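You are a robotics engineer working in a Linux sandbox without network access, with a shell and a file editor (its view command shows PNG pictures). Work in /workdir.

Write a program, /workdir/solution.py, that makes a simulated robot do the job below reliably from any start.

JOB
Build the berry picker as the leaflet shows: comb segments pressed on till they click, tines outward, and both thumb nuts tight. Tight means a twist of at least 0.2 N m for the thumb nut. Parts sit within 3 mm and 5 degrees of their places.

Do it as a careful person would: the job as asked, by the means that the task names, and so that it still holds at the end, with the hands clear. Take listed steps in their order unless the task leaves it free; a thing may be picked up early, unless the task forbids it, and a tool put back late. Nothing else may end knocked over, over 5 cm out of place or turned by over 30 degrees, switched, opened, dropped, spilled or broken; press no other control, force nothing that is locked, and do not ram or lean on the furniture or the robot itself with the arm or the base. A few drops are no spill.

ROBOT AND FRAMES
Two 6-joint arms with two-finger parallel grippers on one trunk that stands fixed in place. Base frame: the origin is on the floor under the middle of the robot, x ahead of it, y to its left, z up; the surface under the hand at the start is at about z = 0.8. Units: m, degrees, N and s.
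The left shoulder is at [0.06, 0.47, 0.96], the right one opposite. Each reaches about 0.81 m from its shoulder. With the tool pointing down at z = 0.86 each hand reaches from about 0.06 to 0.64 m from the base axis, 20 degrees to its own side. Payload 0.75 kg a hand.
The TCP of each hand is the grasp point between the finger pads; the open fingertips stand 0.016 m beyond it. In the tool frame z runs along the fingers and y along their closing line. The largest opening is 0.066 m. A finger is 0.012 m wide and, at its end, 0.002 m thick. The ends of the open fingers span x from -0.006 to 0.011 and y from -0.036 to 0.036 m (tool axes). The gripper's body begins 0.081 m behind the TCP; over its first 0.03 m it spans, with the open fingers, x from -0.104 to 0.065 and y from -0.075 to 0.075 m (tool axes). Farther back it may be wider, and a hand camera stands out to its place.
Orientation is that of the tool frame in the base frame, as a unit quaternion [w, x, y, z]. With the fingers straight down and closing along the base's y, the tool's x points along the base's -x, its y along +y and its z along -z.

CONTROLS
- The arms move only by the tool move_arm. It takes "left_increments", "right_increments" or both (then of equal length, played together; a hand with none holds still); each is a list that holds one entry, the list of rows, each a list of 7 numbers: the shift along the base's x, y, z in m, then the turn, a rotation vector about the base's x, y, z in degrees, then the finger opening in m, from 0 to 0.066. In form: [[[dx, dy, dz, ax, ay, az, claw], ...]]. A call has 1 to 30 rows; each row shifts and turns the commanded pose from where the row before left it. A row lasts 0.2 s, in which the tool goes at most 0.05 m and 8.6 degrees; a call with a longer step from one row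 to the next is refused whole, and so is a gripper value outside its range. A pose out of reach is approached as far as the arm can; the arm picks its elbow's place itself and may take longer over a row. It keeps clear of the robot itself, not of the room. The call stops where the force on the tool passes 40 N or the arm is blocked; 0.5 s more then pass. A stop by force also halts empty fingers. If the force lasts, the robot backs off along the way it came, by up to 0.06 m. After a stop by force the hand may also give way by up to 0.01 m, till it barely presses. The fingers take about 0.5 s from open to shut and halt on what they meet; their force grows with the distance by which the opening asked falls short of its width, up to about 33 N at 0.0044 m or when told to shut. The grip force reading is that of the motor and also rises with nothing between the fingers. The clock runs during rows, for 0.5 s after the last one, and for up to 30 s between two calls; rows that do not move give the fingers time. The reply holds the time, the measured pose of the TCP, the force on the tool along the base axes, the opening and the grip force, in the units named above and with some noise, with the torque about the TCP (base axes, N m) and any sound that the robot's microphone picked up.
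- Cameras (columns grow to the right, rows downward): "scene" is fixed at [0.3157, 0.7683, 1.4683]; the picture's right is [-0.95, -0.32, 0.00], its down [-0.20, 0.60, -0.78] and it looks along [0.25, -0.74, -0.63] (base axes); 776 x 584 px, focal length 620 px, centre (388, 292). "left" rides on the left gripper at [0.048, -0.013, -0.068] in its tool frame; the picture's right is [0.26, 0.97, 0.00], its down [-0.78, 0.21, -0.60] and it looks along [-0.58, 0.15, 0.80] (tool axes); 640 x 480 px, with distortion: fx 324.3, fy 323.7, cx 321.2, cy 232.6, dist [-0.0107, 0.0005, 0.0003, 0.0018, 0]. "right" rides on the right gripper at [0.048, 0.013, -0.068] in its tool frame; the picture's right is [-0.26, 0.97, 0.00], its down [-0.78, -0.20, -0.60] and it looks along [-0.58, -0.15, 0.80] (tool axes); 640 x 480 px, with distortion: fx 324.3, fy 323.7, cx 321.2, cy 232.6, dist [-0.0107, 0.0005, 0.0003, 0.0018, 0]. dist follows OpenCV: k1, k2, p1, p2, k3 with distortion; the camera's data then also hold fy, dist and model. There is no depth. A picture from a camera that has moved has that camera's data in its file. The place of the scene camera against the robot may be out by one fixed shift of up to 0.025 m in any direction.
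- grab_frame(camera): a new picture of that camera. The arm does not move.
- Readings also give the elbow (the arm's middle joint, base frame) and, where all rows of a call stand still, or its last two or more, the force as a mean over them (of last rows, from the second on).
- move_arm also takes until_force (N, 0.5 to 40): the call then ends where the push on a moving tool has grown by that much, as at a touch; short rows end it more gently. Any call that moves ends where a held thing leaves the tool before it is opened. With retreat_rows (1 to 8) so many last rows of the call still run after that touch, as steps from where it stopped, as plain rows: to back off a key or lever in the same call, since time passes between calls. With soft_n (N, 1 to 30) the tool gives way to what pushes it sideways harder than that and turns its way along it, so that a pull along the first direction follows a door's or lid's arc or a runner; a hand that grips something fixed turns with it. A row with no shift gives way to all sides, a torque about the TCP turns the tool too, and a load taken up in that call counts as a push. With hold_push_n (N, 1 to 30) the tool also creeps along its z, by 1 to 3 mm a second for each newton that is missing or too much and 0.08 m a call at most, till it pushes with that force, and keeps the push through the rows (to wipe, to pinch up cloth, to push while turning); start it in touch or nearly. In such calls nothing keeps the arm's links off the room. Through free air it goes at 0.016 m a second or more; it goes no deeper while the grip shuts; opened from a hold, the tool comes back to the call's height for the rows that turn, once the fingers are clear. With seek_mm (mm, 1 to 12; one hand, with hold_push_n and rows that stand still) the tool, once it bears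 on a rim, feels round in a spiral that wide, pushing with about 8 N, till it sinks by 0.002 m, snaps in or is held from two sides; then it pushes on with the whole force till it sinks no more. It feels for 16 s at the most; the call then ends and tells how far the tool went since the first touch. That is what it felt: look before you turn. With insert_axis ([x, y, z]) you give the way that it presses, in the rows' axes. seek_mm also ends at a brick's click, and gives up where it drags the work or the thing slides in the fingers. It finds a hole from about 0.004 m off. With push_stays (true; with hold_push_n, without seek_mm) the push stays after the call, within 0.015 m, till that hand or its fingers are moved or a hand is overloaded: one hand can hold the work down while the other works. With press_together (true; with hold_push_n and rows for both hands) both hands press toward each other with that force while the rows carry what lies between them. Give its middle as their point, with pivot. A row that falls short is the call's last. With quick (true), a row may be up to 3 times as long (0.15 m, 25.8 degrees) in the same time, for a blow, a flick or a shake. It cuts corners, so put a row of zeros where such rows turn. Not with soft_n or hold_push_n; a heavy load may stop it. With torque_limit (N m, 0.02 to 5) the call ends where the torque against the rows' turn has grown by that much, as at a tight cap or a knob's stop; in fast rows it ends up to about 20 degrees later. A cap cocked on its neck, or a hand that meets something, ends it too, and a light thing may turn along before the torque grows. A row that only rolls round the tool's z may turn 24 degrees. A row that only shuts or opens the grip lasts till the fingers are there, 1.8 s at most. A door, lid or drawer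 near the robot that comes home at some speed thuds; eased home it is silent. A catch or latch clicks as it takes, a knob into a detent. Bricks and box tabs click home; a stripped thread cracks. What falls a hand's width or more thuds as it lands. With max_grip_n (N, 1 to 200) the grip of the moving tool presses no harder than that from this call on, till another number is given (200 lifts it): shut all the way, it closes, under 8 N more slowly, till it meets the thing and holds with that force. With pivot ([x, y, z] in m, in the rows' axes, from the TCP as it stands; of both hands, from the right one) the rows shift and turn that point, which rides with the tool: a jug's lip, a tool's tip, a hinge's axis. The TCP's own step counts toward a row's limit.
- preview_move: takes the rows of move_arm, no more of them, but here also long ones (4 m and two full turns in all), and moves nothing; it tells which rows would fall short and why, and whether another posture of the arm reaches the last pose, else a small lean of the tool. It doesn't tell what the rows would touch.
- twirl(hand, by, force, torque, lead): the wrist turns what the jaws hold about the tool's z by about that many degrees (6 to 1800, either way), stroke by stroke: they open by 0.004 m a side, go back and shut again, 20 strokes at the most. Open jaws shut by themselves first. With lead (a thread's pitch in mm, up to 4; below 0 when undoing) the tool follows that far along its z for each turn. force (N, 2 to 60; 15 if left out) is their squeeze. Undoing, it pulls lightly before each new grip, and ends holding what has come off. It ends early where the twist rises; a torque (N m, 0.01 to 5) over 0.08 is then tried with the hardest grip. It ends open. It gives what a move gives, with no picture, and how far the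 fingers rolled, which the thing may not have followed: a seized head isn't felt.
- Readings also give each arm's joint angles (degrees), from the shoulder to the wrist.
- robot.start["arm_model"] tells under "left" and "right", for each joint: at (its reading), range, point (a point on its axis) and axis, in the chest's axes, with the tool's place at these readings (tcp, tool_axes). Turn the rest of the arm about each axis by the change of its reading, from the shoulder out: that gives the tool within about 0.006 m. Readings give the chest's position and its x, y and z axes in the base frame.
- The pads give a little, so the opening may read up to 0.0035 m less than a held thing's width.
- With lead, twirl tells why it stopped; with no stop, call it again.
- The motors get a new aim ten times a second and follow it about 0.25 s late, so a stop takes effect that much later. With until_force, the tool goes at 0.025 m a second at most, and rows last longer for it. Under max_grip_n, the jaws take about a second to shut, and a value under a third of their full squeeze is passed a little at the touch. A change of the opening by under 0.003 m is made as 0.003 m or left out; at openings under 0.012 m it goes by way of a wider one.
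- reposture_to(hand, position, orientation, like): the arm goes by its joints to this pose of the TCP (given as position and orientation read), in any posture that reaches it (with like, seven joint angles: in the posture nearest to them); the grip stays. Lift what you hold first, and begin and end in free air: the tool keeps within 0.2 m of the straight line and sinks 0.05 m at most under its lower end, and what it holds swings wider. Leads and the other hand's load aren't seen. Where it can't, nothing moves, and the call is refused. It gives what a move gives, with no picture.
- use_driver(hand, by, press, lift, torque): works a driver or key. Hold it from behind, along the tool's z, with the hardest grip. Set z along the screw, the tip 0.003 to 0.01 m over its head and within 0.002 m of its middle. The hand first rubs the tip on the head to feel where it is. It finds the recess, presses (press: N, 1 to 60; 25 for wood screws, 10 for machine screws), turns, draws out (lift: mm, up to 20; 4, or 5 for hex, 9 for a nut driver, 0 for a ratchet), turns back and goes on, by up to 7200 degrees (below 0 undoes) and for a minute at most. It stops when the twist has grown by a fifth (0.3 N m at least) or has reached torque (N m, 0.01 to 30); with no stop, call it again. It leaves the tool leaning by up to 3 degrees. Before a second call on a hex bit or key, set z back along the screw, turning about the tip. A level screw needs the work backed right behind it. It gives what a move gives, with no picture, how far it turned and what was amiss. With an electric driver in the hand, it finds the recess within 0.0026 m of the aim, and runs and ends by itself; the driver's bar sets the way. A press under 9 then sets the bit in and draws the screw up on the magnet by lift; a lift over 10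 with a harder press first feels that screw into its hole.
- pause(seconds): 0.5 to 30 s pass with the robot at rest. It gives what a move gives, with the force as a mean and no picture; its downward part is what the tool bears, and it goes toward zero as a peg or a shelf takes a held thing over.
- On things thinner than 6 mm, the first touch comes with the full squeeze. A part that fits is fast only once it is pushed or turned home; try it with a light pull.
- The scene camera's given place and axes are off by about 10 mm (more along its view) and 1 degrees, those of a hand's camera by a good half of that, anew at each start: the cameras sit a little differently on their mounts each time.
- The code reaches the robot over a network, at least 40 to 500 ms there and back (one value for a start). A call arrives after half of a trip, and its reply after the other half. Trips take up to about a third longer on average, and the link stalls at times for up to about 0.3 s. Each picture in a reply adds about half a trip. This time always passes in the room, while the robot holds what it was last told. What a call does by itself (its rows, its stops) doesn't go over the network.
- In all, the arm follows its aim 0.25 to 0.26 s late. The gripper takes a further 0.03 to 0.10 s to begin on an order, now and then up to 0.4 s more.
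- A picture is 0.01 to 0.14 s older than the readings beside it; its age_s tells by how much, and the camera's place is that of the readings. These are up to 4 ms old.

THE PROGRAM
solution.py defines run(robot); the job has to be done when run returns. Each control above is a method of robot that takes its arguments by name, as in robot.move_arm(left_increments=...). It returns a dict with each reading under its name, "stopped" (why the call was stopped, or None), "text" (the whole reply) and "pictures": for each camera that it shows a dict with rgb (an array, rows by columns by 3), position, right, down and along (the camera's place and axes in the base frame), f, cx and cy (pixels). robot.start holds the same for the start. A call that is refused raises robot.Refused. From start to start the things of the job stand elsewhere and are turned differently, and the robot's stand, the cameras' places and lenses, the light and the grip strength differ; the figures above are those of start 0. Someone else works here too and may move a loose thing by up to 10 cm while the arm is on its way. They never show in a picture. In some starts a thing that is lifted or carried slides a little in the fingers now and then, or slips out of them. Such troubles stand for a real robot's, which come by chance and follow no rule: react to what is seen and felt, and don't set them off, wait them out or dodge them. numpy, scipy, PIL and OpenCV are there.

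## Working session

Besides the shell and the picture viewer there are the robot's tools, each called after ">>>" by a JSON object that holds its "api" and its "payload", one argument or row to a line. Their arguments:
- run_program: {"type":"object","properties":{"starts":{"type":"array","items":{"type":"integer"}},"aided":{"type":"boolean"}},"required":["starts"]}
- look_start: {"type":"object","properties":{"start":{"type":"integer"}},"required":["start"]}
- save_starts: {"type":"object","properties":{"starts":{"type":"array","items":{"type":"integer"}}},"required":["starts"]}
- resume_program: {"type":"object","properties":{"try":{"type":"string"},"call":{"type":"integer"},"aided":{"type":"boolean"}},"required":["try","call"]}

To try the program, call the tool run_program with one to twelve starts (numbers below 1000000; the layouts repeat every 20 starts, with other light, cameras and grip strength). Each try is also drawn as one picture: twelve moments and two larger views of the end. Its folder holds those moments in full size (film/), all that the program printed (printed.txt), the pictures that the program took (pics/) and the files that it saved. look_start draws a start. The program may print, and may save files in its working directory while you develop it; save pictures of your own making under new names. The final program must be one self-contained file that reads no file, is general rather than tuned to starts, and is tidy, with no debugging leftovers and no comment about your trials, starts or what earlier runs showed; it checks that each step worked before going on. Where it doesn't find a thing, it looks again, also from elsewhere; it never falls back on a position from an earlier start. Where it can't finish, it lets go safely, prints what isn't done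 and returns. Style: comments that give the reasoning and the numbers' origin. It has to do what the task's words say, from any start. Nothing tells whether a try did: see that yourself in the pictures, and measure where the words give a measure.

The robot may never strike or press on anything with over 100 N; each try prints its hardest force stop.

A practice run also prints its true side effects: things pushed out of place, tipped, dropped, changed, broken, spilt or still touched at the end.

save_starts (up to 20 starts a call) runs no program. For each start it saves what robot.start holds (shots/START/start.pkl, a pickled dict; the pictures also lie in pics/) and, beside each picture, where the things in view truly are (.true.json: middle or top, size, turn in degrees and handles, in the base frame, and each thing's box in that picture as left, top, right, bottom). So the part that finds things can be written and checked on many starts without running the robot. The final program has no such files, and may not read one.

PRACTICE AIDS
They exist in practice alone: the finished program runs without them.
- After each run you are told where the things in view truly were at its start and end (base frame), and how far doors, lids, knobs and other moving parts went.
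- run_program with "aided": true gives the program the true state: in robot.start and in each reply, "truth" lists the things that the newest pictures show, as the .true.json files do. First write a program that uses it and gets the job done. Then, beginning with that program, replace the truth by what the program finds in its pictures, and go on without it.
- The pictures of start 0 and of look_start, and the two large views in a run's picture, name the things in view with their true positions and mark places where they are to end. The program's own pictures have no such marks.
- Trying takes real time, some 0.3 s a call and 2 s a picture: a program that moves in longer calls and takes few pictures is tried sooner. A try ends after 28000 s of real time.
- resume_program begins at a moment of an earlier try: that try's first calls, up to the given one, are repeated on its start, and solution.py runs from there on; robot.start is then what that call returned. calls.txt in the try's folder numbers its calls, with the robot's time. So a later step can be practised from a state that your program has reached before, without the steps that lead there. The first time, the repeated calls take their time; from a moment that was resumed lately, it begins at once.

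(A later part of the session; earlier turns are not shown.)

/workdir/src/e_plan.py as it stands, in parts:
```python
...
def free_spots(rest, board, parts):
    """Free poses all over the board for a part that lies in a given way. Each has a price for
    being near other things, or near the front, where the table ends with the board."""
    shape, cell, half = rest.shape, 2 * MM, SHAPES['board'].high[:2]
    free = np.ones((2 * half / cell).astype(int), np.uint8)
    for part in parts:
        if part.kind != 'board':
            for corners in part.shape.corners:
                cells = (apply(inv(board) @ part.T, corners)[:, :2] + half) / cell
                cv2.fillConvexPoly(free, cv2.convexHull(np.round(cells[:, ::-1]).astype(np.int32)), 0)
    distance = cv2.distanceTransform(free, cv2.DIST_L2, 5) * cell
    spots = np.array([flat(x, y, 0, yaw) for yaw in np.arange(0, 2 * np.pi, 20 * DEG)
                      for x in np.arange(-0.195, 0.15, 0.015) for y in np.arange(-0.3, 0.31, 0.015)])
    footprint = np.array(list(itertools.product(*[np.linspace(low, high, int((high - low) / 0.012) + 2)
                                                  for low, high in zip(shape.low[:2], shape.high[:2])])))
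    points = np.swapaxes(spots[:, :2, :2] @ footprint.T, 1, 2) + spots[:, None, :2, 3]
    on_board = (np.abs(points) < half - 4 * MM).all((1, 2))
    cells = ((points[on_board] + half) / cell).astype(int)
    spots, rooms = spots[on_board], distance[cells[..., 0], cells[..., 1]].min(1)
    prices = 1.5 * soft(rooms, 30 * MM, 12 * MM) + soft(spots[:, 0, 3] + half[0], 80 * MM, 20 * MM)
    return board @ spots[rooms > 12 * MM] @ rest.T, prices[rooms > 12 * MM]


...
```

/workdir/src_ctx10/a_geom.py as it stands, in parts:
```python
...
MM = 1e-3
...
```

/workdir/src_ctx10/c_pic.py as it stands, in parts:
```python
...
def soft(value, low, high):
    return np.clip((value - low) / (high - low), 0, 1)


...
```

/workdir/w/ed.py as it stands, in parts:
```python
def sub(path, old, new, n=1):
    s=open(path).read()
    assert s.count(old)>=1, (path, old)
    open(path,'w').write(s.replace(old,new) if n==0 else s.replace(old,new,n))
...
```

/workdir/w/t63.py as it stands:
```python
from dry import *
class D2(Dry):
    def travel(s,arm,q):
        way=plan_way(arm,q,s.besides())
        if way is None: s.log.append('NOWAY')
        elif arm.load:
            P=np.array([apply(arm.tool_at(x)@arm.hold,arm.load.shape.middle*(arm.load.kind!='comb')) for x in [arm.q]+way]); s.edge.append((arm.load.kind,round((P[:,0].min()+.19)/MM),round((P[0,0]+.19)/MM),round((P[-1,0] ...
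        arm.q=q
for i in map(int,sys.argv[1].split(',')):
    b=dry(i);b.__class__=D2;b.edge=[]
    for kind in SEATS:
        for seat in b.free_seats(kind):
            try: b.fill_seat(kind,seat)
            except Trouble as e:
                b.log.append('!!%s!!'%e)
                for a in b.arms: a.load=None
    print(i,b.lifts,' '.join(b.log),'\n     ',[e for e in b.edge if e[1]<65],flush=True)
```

```bash
cd /workdir && cat w/dry.py w/ed.py w/final.py w/mk.sh; cat w/r14.py
```

```text
# plan-only dry run over layouts
from eng import *
import eng,sys,time,pickle
class R:
    pass
class Dry(Builder):
    def travel(s,arm,q):
        if plan_way(arm,q,s.besides()) is None: s.log.append('NOWAY')
        arm.q=q
    def take_hold(s,part,c):
        arm=c.arm;tool=c.start@c.grasp.T;arm.grip=arm.gap=OPEN
        s.go(arm,raised(arm,arm.joints_for(tool),tool[2,3]+.055))
        arm.load=part;arm.carry=c;arm.hold=inv(c.grasp.T);arm.gap=c.grasp.width;arm.grip=0;arm.q=arm.joints_for(tool)
        s.log.append('%s%s%.0f'%(part.kind[:3:2],arm.name[0].upper(),c.cost));s.lifts+=1
    def lift(s,arm,rise): arm.q=arm.joints_for(shifted(arm.tool,Z*rise))
    def touch(s,arm,tool,corner): arm.q=arm.joints_for(tool);arm.gap=arm.grip=0;s.t0=tool;s.log.append('DRAW')
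    def find_again(s,p):
        a=min(s.arms,key=lambda a:a.tool[2,3]);p.T=shifted(p.T,(a.tool[:3,3]-s.t0[:3,3])*(1,1,0))
    def sight_load(s,*a): return True
    def sight_floor(s,*a): return s.floor.T
    def inspect(s,*a): pass
    def let_go(s,arm): arm.gap=arm.grip=arm.gap+.01;s.lift(arm,.04)
    def drag(s,arm,way):
        T=shifted(arm.tool,way);s.log.append('[drag %.0f%s]'%(np.linalg.norm(way)/MM,'' if min(arm_room(arm,q,.02,[p for p in s.besides() if p.seat is None and p.kind not in('floor','gate')]) for q in arm.joints_for(glide(arm.tool,T)))>.004 else ' HIT'));arm.q=arm.joints_for(T);return pose(way)
    def put_down(s,arm,T,anyhow=False):
        s.check_reach(arm,T@inv(arm.hold));s.go(arm,arm.joints_for(shifted(T@inv(arm.hold),Z*.03)));arm.load.T=T;arm.load=None;s.log[-1]+='>'
    def build_in(s,arm,place):
        p=arm.load;seat=arm.carry.seat;F=s.floor.T;s.check_reach(arm,F@seat@inv(arm.hold))
        s.go(arm,arm.joints_for(way_in(p.kind,F@place)[0]@inv(place)@seat@inv(arm.hold)))
        arm.q=arm.joints_for(F@seat@inv(arm.hold))
eng.say=lambda *a:None
Arm.photo=Arm.relax=lambda s:None
Arm.push=lambda *a:None
def _b(s,p,*a): s.q=p[-1]
Arm.bear_along=_b
def dry(i):
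    r=R();r.start=pickle.load(open(f'/workdir/shots/{i}/start.pkl','rb'));b=Dry(r);F=true_layout(b,i);b.log=[];b.lifts=0
    for a in b.arms: a.base=inv(F);a.q=a.park
    return b
if __name__=='__main__':
  for i in map(int,sys.argv[1].split(',')):
    b=dry(i);t0=time.time()
    for kind in SEATS:
        for seat in b.free_seats(kind):
            try: b.fill_seat(kind,seat)
            except Trouble as e:
                b.log.append('!!%s!!'%e)
                for a in b.arms: a.load=None
    for n in b.built():
        if n.kind=='nut':
            p=plan_strokes(b.arms,b.floor.T@pose(np.r_[n.seat[:2,3],.0815]),b.besides(n));b.log.append('%s%d/%.0f'%(p[0].name[0],p[1].lean,(p[2]-p[3])/DEG) if p else 'NOTURN')
    print(i,b.lifts,' '.join(b.log),round(time.time()-t0),flush=True)
def sub(path, old, new, n=1):
    s=open(path).read()
    assert s.count(old)>=1, (path, old)
    open(path,'w').write(s.replace(old,new) if n==0 else s.replace(old,new,n))
def span(path, a, b, new):
    s=open(path).read(); i=s.index(a); j=s.index(b,i) if b else len(s)
    open(path,'w').write(s[:i]+new+s[j:])
A,B,C,CZ,D,E,F,G,H=['/workdir/src/%s.py'%n for n in 'a_geom b_shape c_pic c_zparts d_arm e_plan f_find g_bench h_act'.split()]
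I='/workdir/src/i_job.py'
import ast, glob, re
src = open('/workdir/src/y_head.txt').read() + '\n\n\n'.join(open(f).read().strip('\n') for f in sorted(glob.glob('/workdir/src/[a-z]_*.py'))) + '\n'
DEV = {'say', 'note', 'report', 'checkpoint', 'nut_report', 'on_trouble'}
def dev(s): return isinstance(s, ast.Expr) and isinstance(s.value, ast.Call) and getattr(s.value.func, 'id', None) in DEV
drop = set()
for n in ast.walk(ast.parse(src)):
    if dev(n): drop |= set(range(n.lineno, n.end_lineno + 1))
L = src.split('\n')
for i in drop: assert re.match(r'\s*((if .*|else): )?(%s)\(' % '|'.join(DEV), L[i - 1]), L[i - 1]
out = '\n'.join(l for i, l in enumerate(L, 1) if i not in drop).replace('Refused as e:', 'Refused:')
out = re.sub(r'\n{4,}', '\n\n\n', out)
ast.parse(out)
open(__import__('sys').argv[1], 'w').write(out)
print(len(out.split('\n')), 'lines; too long:', [i for i, l in enumerate(out.split('\n'), 1) if len(l) > 120])
#!/bin/bash
# usage: mk.sh extra.py...  -> solution.py
cd /workdir; cat src/[a-x]_*.py "$@" > solution.py; python -c "import ast;ast.parse(open('solution.py').read())"
python w/names.py solution.py


class Shover(Builder):
    shove = 0
    def press_home(s, arm, seat, seated):
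        ok = Builder.press_home(s, arm, seat, seated)
        if ok and arm.load.kind == 'gate' and s.shove:
            print('SHOVE', s.shove); arm.line(shifted(arm.tool, Y * s.shove * MM), shift=2 * MM, rest=2)
        return ok

@quiet
def run(robot):
    robot = Tap(robot); n = int(os.getcwd().split('start')[-1])
    try:
        if robot.start['time_s'] > 0: b = auto_restore(Shover, robot); b.troubles = 0
        else:
            b = BENCH[0] = Shover(robot); print(time.strftime('%H:%M:%S')); b.shove = (4, -3.5, 0)[n % 3]
            b.get_ready()
            robot.grab_frame(camera='scene'); b.truth0 = robot.truth_now
            b.F = [F for c in robot.calls for F in truths(c['r'].get('truth') or [], 'picker floor')][0]
            checkpoint(b, 'ready')
        b.build()
        print('ALL DONE')
    except (Trouble, SystemExit) as e: print('END', e)
    b.hands_clear(); print(b.undone())
    robot.grab_frame(camera='scene'); report(b)
```

```bash
cd /workdir && grep -n "def soft" -A4 src/a_geom.py; cp -r src src_ctx11; cd w; (time timeout 570 python t63.py 1,2,3,5) 2>&1 | cut -c1-400 > /tmp/before.txt & cd /workdir/w; (time timeout 570 python t63.py 6,7,12,14) 2>&1 | cut -c1-400 > /tmp/before2.txt; wait; cat /tmp/before.txt /tmp/before2.txt
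```

```text
1 18 ntR0> cmR0 cmR5 [drag 53] cmL2 cmR2 cmL0> cmR1 cmL0> cmR1 brR0 sdL2 sdL1> sdR1 bcR2 gtR0 ldR0 ntR1 ntR0 
      [('side', 63, 75, 146, 142), ('nut', 40, 40, 157, 148)]
2 16 ntR0> cmL0 cmR1 cmL1 cmL1 cmL2 cmL3 brR0 sdL1 sdL0> sdR1 bcR3 gtR0 ldR1 ntL1 ntR0 
      [('nut', 47, 47, 150, 98), ('nut', 15, 15, 201, 118)]
3 17 ntL0> cmL0 cmR1 cmL1 cmL1 cmL3 cmL2> cmR1 brR0 sdL1 sdL0> sdR0 bcR3 gtR0 ldR1 ntL1 ntR0 
      [('nut', 43, 43, 90, 98), ('comb', 13, 13, 136, 100), ('comb', 45, 202, 45, 87), ('comb', 42, 45, 136, 88)]
5 19 cmR0 cmL6 [drag 97] cmL1 cmL3 cmL0> cmR1 cmL8> cmR1 brR0 sdL2 sdL3> sdR2 gtR0 [drag 35] bcR3 gtR0 ldR1 ntR1 ntL1> ntR2 
      [('comb', 51, 51, 136, 86), ('comb', 40, 118, 47, 88), ('comb', 42, 45, 47, 105), ('comb', 30, 181, 30, 112), ('comb', 22, 30, 47, 87), ('comb', 30, 165, 30, 139), ('comb', 22, 30, 47, 87), ('bar', 47, 191, 47, 113), ('side', 60, 270, 60, 134), ('side', 48, 60, 101, 142), ('lid', 60, 60, 112, 137), ('nut', 30, 189, 30, 100), ('nut', 10, 30, 112, 173)]

real	0m41.299s
user	0m40.736s
sys	0m0.321s
6 16 cmL0 [drag 43] cmL1 cmL1 cmL1 cmL1 cmL0> cmL1 brR0 sdL0 sdL5 bcR0> bcL1 gtR1 ldR3 ntL1 ntR0 
      [('comb', 14, 14, 136, 88), ('back', 45, 320, 45, 138), ('back', 37, 45, 209, 159)]
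7 17 cmL0 cmL1 cmL1 cmL1 cmL2 cmL1> cmL1 brR0 sdL0 sdL0> sdR2 bcR0> bcL2 gtR1 ldR3 ntL0 ntR0 
      [('comb', 29, 29, 136, 99), ('side', 45, 270, 45, 112), ('side', 38, 45, 190, 142), ('nut', 23, 23, 201, 147)]
12 17 ntR0> cmL0 [drag 36] cmL1 cmL1 cmL2 cmL2 cmL0> cmR1 brR0 sdL2 sdL0> sdR2 bcR6 gtR0 ldR1 ntR2 ntR0 
      [('comb', 60, 149, 60, 88), ('comb', 51, 60, 101, 112), ('side', 64, 75, 155, 142), ('nut', 44, 44, 166, 163)]
14 16 cmR0 cmR1 [drag 87] cmL2 cmR2 cmL3 cmL0> cmR1 brR0 sdL3 sdL2> sdR0 bcR1 gtR0 ldR0 ntR1 ntR0 
      [('comb', 29, 29, 81, 115), ('side', 63, 75, 135, 142), ('nut', 15, 15, 146, 169), ('nut', 35, 35, 146, 124)]

real	0m32.428s
user	0m31.814s
sys	0m0.222s
```

```bash
cd /workdir && grep -n "def soft" -A4 src/*.py; cd w; python - <<'E'
from ed import *
sub(E,"prices = 1.5 * soft(rooms, 30 * MM, 12 * MM) + soft(spots[:, 0, 3] + half[0], 80 * MM, 20 * MM)",
"prices = 1.5 * soft(rooms, 30 * MM, 12 * MM) + 4 * soft(spots[:, 0, 3] + half[0], 120 * MM, 30 * MM)")
E
(timeout 570 python t63.py 1,2,3,5) 2>&1 | cut -c1-400 > /tmp/before.txt & (timeout 570 python t63.py 6,7,12,14) 2>&1 | cut -c1-400 > /tmp/before2.txt; wait; cat /tmp/before.txt /tmp/before2.txt
```

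```text
src/c_pic.py:50:def soft(value, low, high):
src/c_pic.py-51-    return np.clip((value - low) / (high - low), 0, 1)
src/c_pic.py-52-
src/c_pic.py-53-
src/c_pic.py-54-def likeness(stuff, inner, outer):
1 18 ntR0> cmR0 cmR5 [drag 53] cmL2 cmR2 cmL0> cmR1 cmL0> cmR1 brR0 sdL2 sdL1> sdR2 bcR2 gtR0 ldR0 ntR1 ntR0 
      [('nut', 40, 40, 157, 148)]
2 16 ntR0> cmL0 cmR1 cmL1 cmL1 cmL2 cmL3 brR0 sdL1 sdL0> sdR1 bcR3 gtR0 ldR1 ntL1 ntR0 
      [('nut', 47, 47, 150, 98), ('nut', 15, 15, 201, 118)]
3 17 ntL0> cmL0 cmR1 cmL1 cmL1 cmL3 cmL2> cmL3 brR0 sdL1 sdL0> sdR1 bcR3 gtR0 ldR1 ntL1 ntR0 
      [('nut', 43, 43, 120, 98), ('comb', 13, 13, 136, 100)]
5 20 cmR0 cmL6 [drag 97] cmL1 cmL3 cmL0> cmL3 cmL8> cmL4 brR0 sdL2 sdL3> sdR4 gtR0 [drag 35] bcR3 gtR0 ldR1 ntR1 ntL1> ntL0> ntR4 
      [('comb', 51, 51, 136, 86), ('comb', 40, 118, 47, 88), ('comb', 42, 45, 47, 105), ('comb', 36, 165, 47, 113), ('comb', 37, 90, 47, 112), ('bar', 47, 191, 47, 113), ('lid', 60, 60, 112, 137), ('nut', 60, 90, 60, 38), ('nut', 39, 60, 112, 173)]
6 16 cmL0 [drag 43] cmL1 cmL1 cmL1 cmL1 cmL0> cmL1 brR0 sdL0 sdL5 bcR0> bcL1 gtR1 ldR3 ntL1 ntR0 
      [('comb', 14, 14, 136, 88), ('back', 45, 320, 45, 138), ('back', 37, 45, 209, 159)]
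7 16 cmL0 cmL1 cmL1 cmL1 cmL2 cmL1> cmL1 brR0 sdL0 sdL7 bcR0> bcL2 gtR1 ldR3 ntL0 ntR0 
      [('comb', 29, 29, 136, 99), ('nut', 23, 23, 201, 147)]
12 17 ntR0> cmL0 [drag 36] cmL1 cmL1 cmL2 cmL2 cmL0> cmR3 brR0 sdL2 sdL1> sdR2 bcR6 gtR0 ldR1 ntR2 ntR0 
      [('nut', 44, 44, 166, 163)]
14 16 cmR0 cmR1 [drag 87] cmL2 cmR2 cmL3 cmL0> cmR1 brR0 sdL3 sdL2> sdR2 bcR1 gtR0 ldR0 ntR1 ntR0 
      [('comb', 29, 29, 81, 115), ('nut', 15, 15, 146, 169), ('nut', 35, 35, 146, 124)]
```

```bash
cd /workdir/w; python - <<'E'
from ed import *
sub(E,"4 * soft(spots[:, 0, 3] + half[0], 120 * MM, 30 * MM)","2 * soft(spots[:, 0, 3] + half[0], 110 * MM, 30 * MM)")
E
(timeout 570 python t63.py 1,2,3,5,4,8,9,10,11) 2>&1 | cut -c1-400 > /tmp/before.txt & (timeout 570 python t63.py 6,7,12,14,13,15,16,17,18,19) 2>&1 | cut -c1-400 > /tmp/before2.txt; wait; cat /tmp/before.txt /tmp/before2.txt | grep -v "^   "
```

```text
1 18 ntR0> cmR0 cmR5 [drag 53] cmL2 cmR2 cmL0> cmR1 cmL0> cmR1 brR0 sdL2 sdL1> sdR1 bcR2 gtR0 ldR0 ntR1 ntR0 
2 16 ntR0> cmL0 cmR1 cmL1 cmL1 cmL2 cmL3 brR0 sdL1 sdL0> sdR1 bcR3 gtR0 ldR1 ntL1 ntR0 
3 17 ntL0> cmL0 cmR1 cmL1 cmL1 cmL3 cmL2> cmR1 brR0 sdL1 sdL0> sdR0 bcR3 gtR0 ldR1 ntL1 ntR0 
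5 19 cmR0 cmL6 [drag 97] cmL1 cmL3 cmL0> cmL3 cmL8> cmR1 brR0 sdL2 sdL3> sdR2 gtR0 [drag 35] bcR3 gtR0 ldR1 ntR1 ntL1> ntR2 
4 18 ntL0> cmL0 cmL1 cmL1 cmL2 cmL0> cmR1 cmL1> cmR1 brR0 sdL1 sdL0> sdR1 bcR3 gtR0 ldR1 ntL1 ntR0 
8 16 cmL0 cmL1 cmL1 cmL1 cmL2 cmL0> cmR1 brR0 sdL1 sdL0> sdR1 bcR3 gtR0 ldR1 ntR2 ntR0 
9 15 cmL0 cmR1 cmL1 cmL1 cmL2 cmL1> cmR1 brR0 sdL1 sdL0> sdR1 bcR3 gtR0 ldR1 ntR2 !!no hand can look there!! 
10 17 ntR0> cmL0 [drag 43] cmL1 cmL1 cmL1 cmR3 cmL4 brR0 sdL1 sdL0> sdR3 bcR1> bcL3 gtR1 ldR2 ntR3 ntR0 
11 18 ntL0> cmR0 cmL1 cmL1 cmL1 cmL2 cmL1> cmR1 brR0 sdL1 sdL0> sdR1 bcR3 gtR0 ldR1 ntL1 ntL0> ntR0 
6 16 cmL0 [drag 43] cmL1 cmL1 cmL1 cmL1 cmL0> cmL1 brR0 sdL0 sdL5 bcR0> bcL1 gtR1 ldR3 ntL1 ntR0 
7 17 cmL0 cmL1 cmL1 cmL1 cmL2 cmL1> cmL1 brR0 sdL0 sdL0> sdR1 bcR0> bcL2 gtR1 ldR3 ntL0 ntR0 
12 17 ntR0> cmL0 [drag 36] cmL1 cmL1 cmL2 cmL2 cmL0> cmR1 brR0 sdL2 sdL0> sdR2 bcR6 gtR0 ldR1 ntR2 ntR0 
14 16 cmR0 cmR1 [drag 87] cmL2 cmR2 cmL3 cmL0> cmR1 brR0 sdL3 sdL2> sdR0 bcR1 gtR0 ldR0 ntR1 ntR0 
13 16 cmL0 [drag 43] cmL1 cmL1 cmL1 cmL1 cmL6> cmL1 brR0 sdL0 sdL5 bcR0> bcL1 gtR1 ldR3 ntL0 ntR0 
15 17 brR1> ntR0> cmL0 [drag 72] cmL1 cmL1 cmL1 cmL1 cmL1 brR0 sdL0 sdL7 bcR3> bcL2 gtR1 ldR3 ntR4 ntR0 
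16 16 ntR0> cmR0 cmL1 cmL1 cmL1 cmL2 cmL3 brR0 sdL1 sdL0> sdR1 bcR3 gtR0 ldR1 ntR2 ntR0 
17 16 cmL0 [drag 43] cmL1 cmL1 cmL1 cmL2 cmL5 brR0 sdL1 sdL0> sdR3 bcR1> bcL3 gtR1 ldR2 ntR3 ntR0 
18 16 cmR0 cmL1 cmL1 cmL1 cmL2 cmL0> cmR1 brR0 sdL1 sdL0> sdR1 bcR3 gtR0 ldR1 ntR2 ntR0 
19 16 cmL0 cmR1 cmL1 cmL2 cmL2 cmL0> cmR1 brR0 sdL1 sdL0> sdR1 bcR3 gtR0 ldR1 ntL1 ntR0 
```

```bash
cd /workdir && cat src/d_arm.py
```

```text
# ---------------------------------------------------------------------------
# The arms. Joints are (waist, shoulder, elbow, forearm roll, wrist pitch, tool roll).
# Poses are kept in the work frame: that of the picker's floor where it was first seen.
# ---------------------------------------------------------------------------
UPPER = np.array([0.06, 0.0, 0.3])      # shoulder to elbow at rest, from arm_model
FOREARM, HAND = 0.3, 0.1998             # elbow to wrist, wrist to TCP
DOWN = np.diag([-1.0, 1.0, -1.0])       # the tool pointing down, its camera toward the robot
TIP = np.array([3.3, 0, 16]) * MM       # middle of the fingertips' edge in the tool frame
OPEN = 0.066
PITCH_MOST = 124 * DEG                  # the wrist's range ends at 126 degrees
# A joint's aim has to lead it by the sag to carry the arm, and by the band on top of that to
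# overcome its friction. Measured by stepping the arms to and fro, with the wrist 0.5 m out;
# the shoulder's figures grow with that distance, by the last two (per m).
SAG = np.array([0, -1.24, -0.52, 0, 0, 0]) * DEG
BAND = np.array([0.35, 0.70, 0.43, 0.12, 0.14, 0.26]) * DEG
SAG_GROWTH, BAND_GROWTH = -3.2 * DEG, 1.4 * DEG
STIFFNESS = np.array([75, 150, 185, 38, 40, 25])    # N m for a radian of lead, from the same steps
# What is unknown about an arm before it has seen anything, as standard deviations after the
# manual's figures: six joint zeros, the camera's place on the hand, the robot's place.
ARM_DOUBT = np.r_[np.array([1, 1, 1, 2.5, 2.5, 4]) * DEG, [7 * MM] * 3, [0.6 * DEG] * 3,
                  np.array([15, 15, 8]) * MM, np.array([0.4, 0.4, 2]) * DEG]
# What these 18 numbers leave unexplained of a well-seen pose.
ARM_NOISE = spread(0.3, 0.1)


def finger_pieces(gap):
    """Corners (mm, tool frame) of the fingers' blades and of their thick roots."""
    blade = [(x, y, 16) for x in (-1.7, 8.3) for y in (0, 1.6)]
    neck = [(x, y, -25) for x in (-16.4, 16.4) for y in (4.1, 19.7)]
    root = [(x, y, z) for x in (-26, 26) for y in (4.1, 30) for z in (-43, -81)]
    return [(np.array(piece) + (0, gap / MM / 2, 0)) * (1, side, 1)
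            for piece in (blade + neck, neck + root) for side in (-1, 1)]


def make_blades(gap):
    s = Shape()
    for piece in finger_pieces(gap)[:2]:
        s.lump(piece, BLACK, pitch=1.5)
    return s.done()


@functools.lru_cache(None)
def make_hand(gap):
    """All that rides with the tool, as one hand's camera shows the other hand."""
    s = Shape()
    for piece in finger_pieces(gap):
        s.lump(piece, BLACK, pitch=4)
    s.box((-30, 27), (-75, 75), (-102, -81), BLACK, 8)       # the fingers' rail
    s.box((27, 64), (-25, 25), (-88, -60), BLACK, 8)         # the camera on its stalk
    s.box((-104, -30), (-23, 23), (-135, -97), BLACK, 8)     # the bracket opposite
    s.box((-32, 32), (-32, 32), (-230, -102), BLACK, 15)     # the wrist
    return s.done()


def glide(A, B, shift=10 * MM, turn=4 * DEG):
    """Poses on the straight way from A to B, in steps no longer than given."""
    way, swing = B[:3, 3] - A[:3, 3], rotvec(B @ inv(A))
    count = int(max(np.linalg.norm(way) / shift, np.linalg.norm(swing) / turn)) + 1
    return np.array([pose(A[:3, 3] + way * s, rot(swing * s) @ A[:3, :3])
                     for s in np.arange(1, count + 1) / count])


def joint_line(a, b):
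    """Rows from a to b at about 0.2 m/s."""
    count = int(np.max(np.abs(b - a) / (np.array([4, 4, 5, 7, 7, 8]) * DEG))) + 1
    return list(np.linspace(a, b, count + 1)[1:])


class Trouble(Exception):
    """A step that did not work."""


class Missing(Trouble):
    """Marks a part as lost, so that it is searched for before the next attempt."""

    def __init__(self, part, what='is not where it was'):
        super().__init__('the %s %s' % (part.kind, what))
        part.lost = True


class Arm:
    def __init__(self, robot, name):
        self.robot, self.name = robot, name
        self.sign = -1 if name == 'left' else 1
        start = robot.start
        self.shoulder = np.add(start['chest position'], start['arm_model'][name]['point'][1])
        self.base = np.eye(4)
        self.errors, self.doubt, self.sightings = np.zeros(18), np.diag(ARM_DOUBT ** 2), []
        self.grip, self.load, self.carry = OPEN, None, None
        self.pressed = self.clicked = False     # whether the load has met the picker, and clicked
        self.hold = self.taken = None       # the load's pose in the tool frame: now, and when it was taken
        self.park = self.solve(pose((0.22, -self.sign * 0.33, 1.12), DOWN))     # high, by its own shoulder
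        self.take_readings(start)
        self.mount = inv(self.chain(self.q)) @ Picture(start['pictures'][name]).told
        # The joints' aims, the way each last moved (-1, 0, 1), and the lead that was found missing.
        self.aim, self.way, self.bias = self.q, np.zeros(6), np.zeros(6)
        self.shunned = []       # postures in which the present step has gone wrong

    # ----- kinematics -----
    def chain(self, q, joints=False):
        """The tool's pose for joint angles q as the motors reckon it (and elbow and wrist)."""
        upper = rot(Z * self.sign * q[0]) @ rot(Y * q[1])
        fore = upper @ rot(Y * q[2])
        wrist = fore @ rot(Z * self.sign * q[3]) @ rot(Y * q[4])
        elbow_at = self.shoulder + upper @ UPPER
        wrist_at = elbow_at + fore[:, 2] * FOREARM
        T = pose(wrist_at + wrist[:, 2] * HAND, wrist @ rot(Z * self.sign * q[5]))
        return (T, elbow_at, wrist_at) if joints else T

    def solve(self, T):
        """The inverse of chain, elbow up; T may be a stack of poses."""
        w = T[..., :3, 3] - HAND * T[..., :3, 2] - self.shoulder
        upper, crank = np.linalg.norm(UPPER), np.arctan2(UPPER[0], UPPER[2])
        heading = np.arctan2(w[..., 1], w[..., 0])
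        bend = np.arccos(np.clip(((w ** 2).sum(-1) - upper ** 2 - FOREARM ** 2) / (2 * upper * FOREARM), -1, 1))
        lift = (np.arctan2(np.hypot(w[..., 0], w[..., 1]), w[..., 2])
                - np.arctan2(FOREARM * np.sin(bend), upper + FOREARM * np.cos(bend)))
        fore = Rotation.from_euler('ZY', np.stack([heading, lift + bend], -1).reshape(-1, 2)).as_matrix()
        M = np.swapaxes(fore, 1, 2).reshape(T[..., :3, :3].shape) @ T[..., :3, :3]
        return np.stack([self.sign * heading, lift - crank, bend + crank,
                         self.sign * np.arctan2(M[..., 1, 2], M[..., 0, 2]),
                         np.arccos(np.clip(M[..., 2, 2], -1, 1)),
                         self.sign * np.arctan2(M[..., 2, 1], -M[..., 2, 0])], -1)

    def footing(self, errors=None):
        """The robot's base frame in the work frame."""
        return nudge(np.eye(4), (self.errors if errors is None else errors)[12:]) @ self.base

    def tool_at(self, q, errors=None):
        """Where the tool truly is when the motors read q."""
        errors = self.errors if errors is None else errors
        return self.footing(errors) @ self.chain(q + errors[:6])

    def lens(self, errors=None):
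        """Where the camera truly is in the tool frame."""
        return nudge(self.mount, (self.errors if errors is None else errors)[6:12])

    def joints_for(self, T):
        return self.solve(inv(self.footing()) @ T) - self.errors[:6]

    @property
    def tool(self):
        return self.tool_at(self.q)

    # ----- learning the arm's errors from pictures -----
    def expect(self, q, T, errors=None):
        """A pose in the camera's axes: of the work frame at joint angles q, else of the tool."""
        camera = self.lens(errors) if q is None else self.tool_at(q, errors) @ self.lens(errors)
        return inv(camera) @ T

    def slopes(self, q, T):
        here = self.expect(q, T)
        return np.array([between(here, self.expect(q, T, self.errors + step)) for step in np.eye(18) * 1e-5]).T / 1e-5

    def doubt_of(self, q, T):
        J = self.slopes(q, T)
        return J @ self.doubt @ J.T + ARM_NOISE

    def learn(self, q, T, found):
        """Takes in that a thing at the known pose T was found thus in a picture."""
        damp = np.linalg.inv(np.eye(6) + found.info @ ARM_NOISE)
        self.sightings.append((q, T, found.T, damp @ found.info, damp @ found.pull))
        for _ in range(3):
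            info = np.diag(ARM_DOUBT ** -2.0)
            pull = -info @ self.errors
            for q, T, seen, weight, lean in self.sightings:
                J = self.slopes(q, T)
                info += J.T @ weight @ J
                pull += J.T @ (lean - weight @ between(seen, self.expect(q, T)))
            self.doubt = np.linalg.inv(info)
            self.errors = self.errors + self.doubt @ pull

    # ----- moving -----
    def aim_for(self, q, way):
        farther = np.hypot(*(self.chain(q, joints=True)[2] - self.shoulder)[:2]) - 0.5
        aim = q + SAG + way * BAND + self.bias
        aim[1] += farther * (SAG_GROWTH + way[1] * BAND_GROWTH)
        aim[4] = min(aim[4], PITCH_MOST)
        return aim

    def take_readings(self, reply):
        w, x, y, z = reply[self.name + '_orientation']
        self.q = self.solve(pose(reply[self.name + '_position'], Rotation.from_quat([x, y, z, w]).as_matrix()))
        self.gap = reply[self.name + '_finger_gap']
        self.reply = self.listen(reply)

    def listen(self, reply):
        sounds = reply.get('text', '').partition('heard')[2]
        self.clicked |= 'snap' in sounds or 'click' in sounds
        return reply

    def check_load(self):
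        """Even the thinnest part, the gate, keeps the fingers 3 mm apart."""
        if self.load and self.gap < 1.2 * MM:
            part, self.load, self.grip = self.load, None, 0.02
            part.T = self.tool @ self.hold
            raise Missing(part, 'has slipped out of the fingers')

    def anchor(self, q):
        """Goes to q by absolute pose, after which the commanded pose is known exactly."""
        T = self.chain(q)
        x, y, z, w = Rotation.from_matrix(T[:3, :3]).as_quat()
        try:
            self.take_readings(self.robot.reposture_to(
                hand=self.name, position=T[:3, 3].tolist(), orientation=[w, x, y, z],
                like=np.insert(q / DEG, 2, 0).tolist()))
            self.aim = np.array(q)
            if self.reply['stopped']: say('ANCHOR STOPPED', brief(self.reply))
        except self.robot.Refused as e:
            say('ANCHOR REFUSED', e)
            self.play([q] * 2)
        self.way = np.zeros(6)
        self.check_load()

    def play(self, aims):
        """Sends joint aims as rows; tells whether all of them were played."""
        rows, last = [], self.chain(self.aim)
        for T in map(self.chain, aims):
            for step in glide(last, T, 49 * MM, 8.5 * DEG):
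                rows.append([*(step[:3, 3] - last[:3, 3]), *rotvec(step @ inv(last)) / DEG, self.grip])
                last = step
        rows = np.round(rows, 6).tolist()
        for i in range(0, len(rows), 30):
            try:
                self.take_readings(self.robot.move_arm(**{self.name + '_increments': [rows[i:i + 30]]}))
                cut_short = self.reply['stopped'] or any('out of reach' in key for key in self.reply)
                if cut_short: say('STOPPED', brief(self.reply), self.reply[self.name + '_wrist_force'])
            except self.robot.Refused as e:
                say('REFUSED', e)
                cut_short = True
            if cut_short:
                self.aim = self.q
                return False
        self.aim = np.array(aims[-1])
        return True

    def send(self, aims):
        """Like play. A stop leaves the commanded pose unknown, so the arm is anchored where it is."""
        played = self.play(aims)
        if not played:
            self.anchor(self.aim_for(self.q, np.zeros(6)))
        self.check_load()
        return played

    def jacobian(self, q, point=(0, 0, 0)):
        """How a point of the tool shifts and the tool turns, in the work frame, with each joint."""
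        here = self.tool_at(q)
        near = [self.tool_at(q + step) for step in np.eye(6) * 1e-5]
        return np.array([np.r_[apply(T, point) - apply(here, point), rotvec(T @ inv(here))] for T in near]).T / 1e-5

    def aims_along(self, path):
        last, aims = self.q, []
        for q in path:
            moves = np.abs(q - last) > 0.05 * DEG
            self.way = np.where(moves, np.sign(q - last), self.way)
            last = np.where(moves, q, last)
            aims.append(self.aim_for(last, self.way))
        return aims

    def follow(self, path, rest=1):
        """Takes the joints along a path, each aim leading by the joint's band."""
        aims = self.aims_along(path)
        return self.send(aims + aims[-1:] * rest)

    def line(self, T, shift=15 * MM, turn=6 * DEG, rest=1):
        return self.follow(self.joints_for(glide(self.tool, T, shift, turn)), rest)

    def ramp(self, T, point, drift=(0, 0), roll=0.03 * DEG):
        """The way down to T, as a function that gives the tool's pose at a height above it.

        A joint at rest may be anywhere within its band, but one that slides trails its aim by a
        known amount. So the tool also tilts a little as it comes down, about a point of its own,
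        just enough to keep the waist and the elbow sliding (by roll and 0.06 degrees a mm).
        drift is a sideways offset for each unit of height, to pass a neighbour."""
        J, up = self.jacobian(self.joints_for(T), point), np.r_[drift, 1]
        plain = np.linalg.solve(J, np.r_[up, 0, 0, 0])
        rates = plain[0] + np.copysign(roll / MM, plain[0]), min(plain[2], -0.06 * DEG / MM)
        tilt = J[3:] @ np.linalg.solve(np.vstack([J[[0, 1, 2, 5]], np.eye(6)[[0, 2]]]), np.r_[up, 0, rates])
        pivot = apply(T, point)

        def at(height):
            turn = rot(tilt * max(height, 0))
            return pose(pivot - turn @ pivot + (up if height > 0 else Z) * height, turn) @ T
        return at

    def sliding(self, ramp):
        return np.sign(self.joints_for(ramp(1 * MM)) - self.joints_for(ramp(3 * MM)))

    def poise(self, ramp, height):
        """Goes to a height on a ramp. Rows add up small errors, so it ends by absolute pose."""
        top = ramp(height)
        if np.linalg.norm(top[:3, 3] - self.tool[:3, 3]) > 4 * MM:
            self.line(top, shift=8 * MM, rest=0)
        self.anchor(self.aim_for(self.joints_for(top), -self.sliding(ramp)))

    def step_down(self, ramp, height):
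        """A step of about a centimetre down a ramp. Made in one go, it repeats to 0.3 mm;
        in slow rows the joints would stick and slip."""
        self.anchor(self.aim_for(self.joints_for(ramp(height)), self.sliding(ramp)))
        self.way = self.sliding(ramp)

    def ease_down(self, ramp, top, bottom):
        """Down a ramp at 15 mm/s, to set a part on what will bear it."""
        self.way = self.sliding(ramp)
        aims = [self.aim_for(self.joints_for(ramp(h)), self.way)
                for h in np.linspace(top, bottom, int(abs(top - bottom) / (3 * MM)) + 2)]
        return self.send(aims + aims[-1:] * 2)

    def adapt(self, T, gain=0.7):
        """After a free slide to T. Some of the miss is chance, so not all of it is made good."""
        if abs(self.tool[2, 3] - T[2, 3]) < 6 * MM:
            self.bias = np.clip(self.bias + gain * (self.joints_for(T) - self.q), -1.5 * DEG, 1.5 * DEG)

    def lead_for(self, q, force, point):
        """What the aims need to press straight down. A command that merely lay lower would push
        sideways as well, so each joint gets the lead for its share of the load."""
        return self.jacobian(q, point)[:3].T @ (-Z * force) / STIFFNESS

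    def push(self, force, point):
        """Presses down from where the tool is."""
        lead = self.lead_for(self.q, force, point)
        self.way = np.where(np.abs(lead) > 0.2 * BAND, np.sign(lead), 0)
        return self.send(np.linspace(self.aim, self.aim_for(self.q, self.way) + lead, 4)[[1, 2, 3, 3, 3]])

    def bear_along(self, path, force, point):
        """Like follow, but pressing down all the way."""
        return self.send([aim + self.lead_for(q, force, point) for q, aim in zip(path, self.aims_along(path))])

    def relax(self):
        self.way = np.zeros(6)
        return self.send(np.linspace(self.aim, self.aim_for(self.q, self.way), 3)[[1, 2, 2]])

    # ----- seeing -----
    def photo(self):
        picture = Picture(self.listen(self.robot.grab_frame(camera=self.name))['pictures'][self.name])
        picture.q, picture.gap = self.solve(picture.told @ inv(self.mount)), self.gap
        picture.arm, picture.camera = self, self.tool_at(picture.q) @ self.lens()
        self.mask_fingers(picture)
        return picture

    def mask_fingers(self, picture, margin=3):
        mask = np.zeros(picture.free.shape, np.uint8)
        for piece in finger_pieces(picture.gap):
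            # Points all over the piece, as some of its corners lie behind the lens.
            share = np.linspace(0, 1, 9)[:, None, None, None]
            points = apply(inv(self.lens()), (piece * share + piece[:, None] * (1 - share)).reshape(-1, 3) * MM)
            points = points[points[:, 2] > 6 * MM]
            pixels = points[:, :2] / points[:, 2:] * picture.f + picture.centre
            cv2.fillConvexPoly(mask, cv2.convexHull(np.round(pixels).astype(np.int32)), 1)
        picture.free = cv2.dilate(mask, np.ones((2 * margin + 1,) * 2, np.uint8)) == 0
```

```bash
cd /workdir && python w/final.py /tmp/final.py && awk 'length>120 {print NR": "$0}' /tmp/final.py
```

```text
2564 lines; too long: [1282, 1448, 1453, 1703, 1768, 1814, 1831, 1911, 2023, 2024, 2526, 2527]
1282:         tools = np.array([pose(point + Z * rise - turn @ corner, turn) for rise in (0, STOPOVER_RISE) for point in points])
1448:         return all(self.shown_in(BOARD, apply(T, np.linspace((-35, y, 6), (35, y, 6), 15) * MM)) < 0.3 for y in (-13, 13))
1453:         return kind not in SLOTS or self.shown_in(shape.stuff[0], apply(T, (shape.probes[::9] + shape.middle) / 2)) > 0.5
1703:         found = fit(picture, self.floor.shape, arm.expect(picture.q, self.floor.T), arm.doubt_of(picture.q, self.floor.T))
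1768:             return len(visible_edges(picture, shape, guess, others)[0]) * picture.camera[2, 3] / (guess[:3, 3] ** 2).sum()
1814:             for likely, guess in itertools.islice(self.guesses(overhead, kind, rest, height * MM), self.lacking(kind) + 4):
1831:             finds = [(*find, False) for kind in filter(self.lacking, kinds) for find in self.finds_of(overhead, kind, fallen)]
1911:         score, T = max((self.confirm(pictures, shape, T, [self.floor, *self.built()]) for T in [self.floor.T, *guesses]),
2023:             return (carry.cost if carry else 30) + 50 * np.linalg.norm(way) + 40 * (soft(least, 1 * MM, -3 * MM) + over_edge)
2024:         way = min((rot(Z * angle) @ X * self.chance.uniform(0.03, 0.09) for angle in np.arange(0, 360, 15) * DEG), key=cost)
2526:         return (['%d x %s not built in' % (len(self.free_seats(kind)), NAMES[kind]) for kind in SEATS if self.free_seats(kind)]
2527:                 + ['a %s %s' % (NAMES[p.kind], doubts[p.kind]) for p in self.built() if p.kind in doubts and not p.fast])
```

```bash
cd /workdir && cat src/a_geom.py src/c_zparts.py
```

```text
import functools
import itertools

import cv2
import numpy as np
from scipy.optimize import linprog
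from scipy.spatial import ConvexHull
from scipy.spatial.transform import Rotation

# ---------------------------------------------------------------------------
# Poses are 4 x 4 matrices; lengths in m and angles in rad unless a name or
# a factor (MM, DEG) says otherwise.
# ---------------------------------------------------------------------------
MM = 1e-3
DEG = np.pi / 180
X, Y, Z = np.eye(3)


def rot(vector):
    return cv2.Rodrigues(np.asarray(vector, float))[0]


def rotvec(matrix):
    return Rotation.from_matrix(matrix[:3, :3]).as_rotvec()


def pose(at=(0, 0, 0), turn=None):
    T = np.eye(4)
    T[:3, 3] = at
    if turn is not None:
        T[:3, :3] = turn
    return T


def flat(x, y, z, yaw=0.0):
    return pose((x, y, z), rot(Z * yaw))


def inv(T):
    return pose(-T[:3, :3].T @ T[:3, 3], T[:3, :3].T)


def apply(T, points):
    return np.asarray(points) @ T[:3, :3].T + T[:3, 3]


def shifted(T, by):
    moved = T.copy()
    moved[..., :3, 3] += by
    return moved


def nudge(T, step):
    """T shifted by step[:3] and turned by step[3:], both in its own axes."""
    return T @ pose(step[:3], rot(step[3:]))


def between(A, B):
    """The step with which nudge takes A to B."""
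    D = inv(A) @ B
    return np.r_[D[:3, 3], rotvec(D)]


def adjoint(T):
    """Turns a small step in T's own axes into the same step in T's parent frame."""
    A = np.zeros((6, 6))
    A[:3, :3] = A[3:, 3:] = T[:3, :3]
    A[:3, 3:] = np.cross(T[:3, 3], T[:3, :3].T).T
    return A


def yaw_of(T):
    return np.arctan2(T[1, 0] - T[0, 1], T[0, 0] + T[1, 1])


def tilt_of(T):
    return np.arccos(np.clip(T[2, 2], -1, 1))


def wrap(angle):
    return (angle + np.pi) % (2 * np.pi) - np.pi


def unit(v):
    return v / np.maximum(np.linalg.norm(v, axis=-1, keepdims=True), 1e-12)


def spread(shift_mm, turn_deg):
    """Covariance of a pose from the standard deviations of its six numbers."""
    return np.diag(np.r_[np.ones(3) * shift_mm * MM, np.ones(3) * turn_deg * DEG] ** 2)


def lying_doubt(T, shift_mm, turn_deg):
    """Covariance of the pose T of a thing that may have slid and turned on a level top.
    Unless it stands upright, its height and its tilt are in doubt as well."""
    height, tilt = (0.2, 0.2) if tilt_of(T) < 1.5 * DEG else (min(shift_mm, 1.0), min(turn_deg, 2.0))
    A = adjoint(pose(turn=T[:3, :3].T))
    return A @ spread((shift_mm, shift_mm, height), (tilt, tilt, turn_deg)) @ A.T


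# ---------------------------------------------------------------------------
# The parts, in mm, measured from many views of them. Each has its origin in the
# middle of its underside and the floor's axes: x from the comb to the back, z up.
# ---------------------------------------------------------------------------
PLATE = 9.0          # thickness of the floor and of the handle plate
WALL = 62.0          # height of the sides and the back
ROD_X, ROD_Y, ROD_TOP = 11.5, 61.5, 94.0
COMB_X, COMB_PITCH = -54.0, 18.0
BACK_X, NOTCH_X = 59.0, -30.0


def make_floor():
    s = Shape()
    s.box((-65, 65), (-68, 68), (0, PLATE), WOOD)
    for i, x in itertools.product(range(6), (COMB_X - 5.5, COMB_X + 5.5)):
        stud = (x, (i - 2.5) * COMB_PITCH)
        s.bar(stud, 2, PLATE, PLATE + 10, 2.35, METAL, pitch=4, cone=1.5)
        s.ring(np.r_[stud, PLATE + 10], Z, 1.4, METAL, 4)
    for (x, y), side in itertools.product([(COMB_X, ROD_Y), (50, ROD_Y), (BACK_X, 35)], (-1, 1)):
        s.bar((x, side * y), 2, PLATE, PLATE + 14, 3.0, METAL, cone=1.2)
        s.ring(np.r_[x, side * y, PLATE + 13], Z, 2.9, METAL, 6)
    for side in (-1, 1):
        s.bar((ROD_X, side * ROD_Y), 2, PLATE, ROD_TOP, 2.75, METAL, cone=2)
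        s.ring(np.r_[ROD_X, side * ROD_Y, ROD_TOP], Z, 1.9, METAL, 6)
    return s.done()


def make_comb():
    s = Shape()
    s.box((-11, 11), (-8.5, 8.5), (0, 18), BLACK, pitch=1.5)
    for y in (-4.5, 4.5):
        s.bar((y, 4.0), 0, -87, -11, 1.5, TINE, pitch=4)
    for x in (-5.5, 5.5):
        s.ring(np.r_[x, 0, 0], -Z, 2.6, HOLE, 8)
    return s.done()


def make_bar():
    s = Shape()
    s.prism([(-68, 0), (-55, 0), (-55, 19), (55, 19), (55, 0), (68, 0), (68, 28), (-68, 28)],
            0, -9.8, 9.8, METAL,
            [[(-68, 0), (-55, 0), (-55, 28), (-68, 28)], [(55, 0), (68, 0), (68, 28), (55, 28)],
             [(-68, 19), (68, 19), (68, 28), (-68, 28)]])
    for side in (-1, 1):
        s.ring(np.r_[0, side * ROD_Y, 28], Z, 3.5, HOLE)
        s.ring(np.r_[0, side * ROD_Y, 0], -Z, 3.5, HOLE)
    return s.done()


def make_side():
    s = Shape()
    s.prism([(0, -42), (28.3, -42), (28.3, -65), (41.5, -65), (WALL, -42), (WALL, -35), (53, -35),
             (53, -25), (WALL, -25), (WALL, 65), (0, 65)], 1, -6.5, 6.5, RED,
            [[(0, -42), (53, -42), (53, 65), (0, 65)],
             [(28.3, -65), (41.5, -65), (WALL, -42), (WALL, -35), (28.3, -35)],
             [(28.3, -25), (WALL, -25), (WALL, 65), (28.3, 65)]])
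    for x in (ROD_X, 50):
        s.ring(np.r_[x, 0, WALL], Z, 3.4, HOLE)
        s.ring(np.r_[x, 0, 0], -Z, 3.4, HOLE)
    return s.done()


def make_back():
    s = Shape()
    s.box((-6, 6), (-54, 54), (0, WALL), RED)
    for y in (-35, 35):
        s.ring(np.r_[0, y, WALL], Z, 3.4, HOLE)
    return s.done()


def make_gate():
    s = Shape()
    s.box((-2, 2), (-52, 52), (0, 48), YELLOW)
    s.bar((48, 0), 1, -67, 67, 3.9, YELLOW)
    for side in (-1, 1):
        s.ring(np.r_[0, side * 67, 48], Y * side, 3.9, YELLOW)
    return s.done()


def make_flap():
    """All that stands out of the gate in the shade under the handle plate: its two upright edges."""
    s = Shape()
    for side in (-1, 1):
        s.edge((-2, side * 52, 11), (-2, side * 52, 38), -X, Y * side, YELLOW, pitch=1)
    s.solid([(-2, -52), (2, -52), (2, 52), (-2, 52)], 2, 0, 48)
    return s.done()


def make_lid():
    """The handle plate."""
    s = Shape()
    s.box((-53.5, 53.5), (-68, 68), (0, PLATE), WOOD)
    for side in (-1, 1):
        s.box(sorted((side * 41.5, side * 50.5)), (-8.5, 8.5), (PLATE, 51), WOOD)
        s.ring(np.r_[0, side * ROD_Y, PLATE], Z, 3.4, HOLE)
        for x in np.arange(-38, 39, 4.0):    # the grip is a barrel, 22 mm across in its middle
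            s.edge((x - 1, 0, 41.5), (x + 1, 0, 41.5), X, X, RED, count=1,
                   radius=side * (11.1 - 2.0 * (x / 41.5) ** 2))
    angles = np.arange(8) * np.pi / 4
    s.solid(np.c_[np.cos(angles), np.sin(angles)] * 9.5 + (0, 41.5), 0, -41.5, 41.5)
    return s.done()


def make_nut():
    s = Shape()
    s.bar((0, 0), 2, 4, 15, 13, YELLOW, pitch=2)
    s.ring(np.r_[0, 0, 16], Z, 12.55, YELLOW, 36)
    s.ring(np.r_[0, 0, 4], -Z, 13, YELLOW, 36)
    s.ring(np.r_[0, 0, 16], Z, 3.05, HOLE, 16)
    s.solid([(-5, -5), (5, -5), (5, 5), (-5, 5)], 2, 0, 4)      # the hub on which it stands
    return s.done()


def make_rack():
    """The half of a rack that holds one thin part."""
    s = Shape()
    s.box((-45, 45), (-22, 22), (0, 18), WOOD, pitch=4)
    return s.done()


def make_space():
    """The room that the picker takes up. Its tines stand out over the board, 11 mm above it."""
    s = Shape()
    s.box((-143, -65), (-52, 52), (-15, 25), TINE, pitch=8)
    s.box((-61, 61), (-64, 64), (0, 100), WOOD, pitch=8)
    return s.done()


def make_board():
    """The work board, with its origin on top."""
    s = Shape()
    s.box((-210, 210), (-380, 380), (-15, 0), BOARD, pitch=12)
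    return s.done()


def make_surroundings():
    """What stands round the board and is tall: a grow bag off its left end, the leaflet behind."""
    s = Shape()
    angles = np.arange(20) * np.pi / 10
    for radius, low, high in ((158, -15, 75), (172, 75, 235)):
        s.prism(np.c_[np.cos(angles), np.sin(angles)] * radius + (-16, 581), 2, low, high, BLACK, pitch=25)
    s.box((235, 400), (-500, 500), (-15, 400), BLACK, pitch=100)
    return s.done()


SHAPES = dict(board=make_board(), surroundings=make_surroundings(),
              floor=make_floor(), comb=make_comb(), bar=make_bar(), side=make_side(),
              back=make_back(), gate=make_gate(), lid=make_lid(), nut=make_nut(),
              flap=make_flap(), rack=make_rack(), space=make_space())


NAMES = dict(comb='comb segment', bar='clamp bar', side='side', back='back', gate='gate', lid='handle plate',
             nut='thumb nut')
# Where the parts belong on the floor, in the leaflet's order.
SEATS = dict(comb=[(COMB_X, (2.5 - i) * COMB_PITCH, PLATE) for i in range(6)],
             bar=[(COMB_X, 0, PLATE)],
             side=[(0, ROD_Y, PLATE), (0, -ROD_Y, PLATE)],
             back=[(BACK_X, 0, PLATE)],
             gate=[(NOTCH_X, 0, PLATE + 53 + 3.9 - 48)],
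             lid=[(ROD_X, 0, PLATE + WALL)],
             nut=[(ROD_X, ROD_Y, 2 * PLATE + WALL), (ROD_X, -ROD_Y, 2 * PLATE + WALL)])
# The way in, from where a part clears its neighbours: x and z from its seat, and a turn about z.
# The back and the gate have little play between the sides, so they go in askew and are squared in there.
WAYS_IN = dict(comb=[(0, 27, 0)], bar=[(0, 32, 0)], side=[(0, 102, 0)], lid=[(0, 40, 0)], nut=[(0, 31, 0)],
               back=[(-22, 74, 28), (-22, 42, 28), (-22, 38, 0), (0, 34, 0)],
               gate=[(0, 73, 26), (0, 34, 26), (0, 29, 0)])
# Where it has to be threaded on or in: the height above its seat, and the points of it that must hit.
ENTRIES = dict(comb=[(10, [(-11, 0, 0), (11, 0, 0)])],
               bar=[(15, [(0, -ROD_Y, 0), (0, ROD_Y, 0)])],
               side=[(85, [(ROD_X, 0, 0)]), (14, [(50, 0, 0)])],
               back=[(14, [(0, -35, 0), (0, 35, 0)])],
               gate=[(7, [(0, -ROD_Y, 48), (0, ROD_Y, 48)])],
               lid=[(23, [(0, -ROD_Y, 0), (0, ROD_Y, 0)])],
               nut=[(14, [(0, 0, 0)])])
# How many turns about its z leave a part looking the same.
SYMMETRY = dict(board=2, floor=1, comb=1, side=1, bar=2, back=2, gate=2, lid=2, nut=24)
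# The thin parts come standing in the slots of racks: a slot's pose in the part's frame.
SLOTS = dict(side=flat(10 * MM, 0, -6 * MM), back=flat(0, 0, -6 * MM, np.pi / 2), gate=flat(0, 0, -6 * MM, np.pi / 2))
# How a part may lie after a fall, as turns in degrees from upright: first the ways from which one
# quarter turn of a hand rights it, then those that take two.
FALLEN = dict(comb=([90 * X, -90 * X, 90 * Y], [180 * X]), bar=([90 * X], [90 * Y, 180 * X]),
              side=([90 * Y], [90 * X, -90 * X, 180 * X]), back=([90 * X], [90 * Y]),
              gate=([], [90 * Y]), nut=([90 * X], [180 * X]))
# A fallen gate is not righted, but laid into its notches as it is, and swings down by itself.
LAID_FLAT = pose(Z * 48 * MM, rot(-90 * DEG * Y)) @ pose(-Z * 48 * MM)


class Rest:
    """One way for a part to lie: its pose T over a spot on the board, and its shape so turned."""

    def __init__(self, kind, turn, quarters):
        self.T, self.quarters, self.shape = pose(turn=rot(turn * DEG)), quarters, Shape()
        self.T[:2, 3] = -self.T[:2, 2] * SHAPES[kind].middle[2]
        self.T[2, 3] = -apply(self.T, SHAPES[kind].hull)[:, 2].min() if quarters else 0
        self.shape.add(SHAPES[kind], self.T)
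        self.shape.done()


@functools.lru_cache(None)
def rests_of(kind):
    """Upright comes first."""
    return [Rest(kind, turn, quarters)
            for quarters, turns in enumerate(([0 * X], *FALLEN.get(kind, ()))) for turn in turns]


@functools.lru_cache(None)
def twins(kind):
    return np.array([pose(turn=rot(Z * 2 * np.pi * i / SYMMETRY[kind])) for i in range(SYMMETRY[kind])])


def rest_of(part):
    """Which of these ways a part lies."""
    return max(rests_of(part.kind), key=lambda rest: ((part.T @ twins(part.kind))[:, 2, :3] @ rest.T[2, :3]).max())
```

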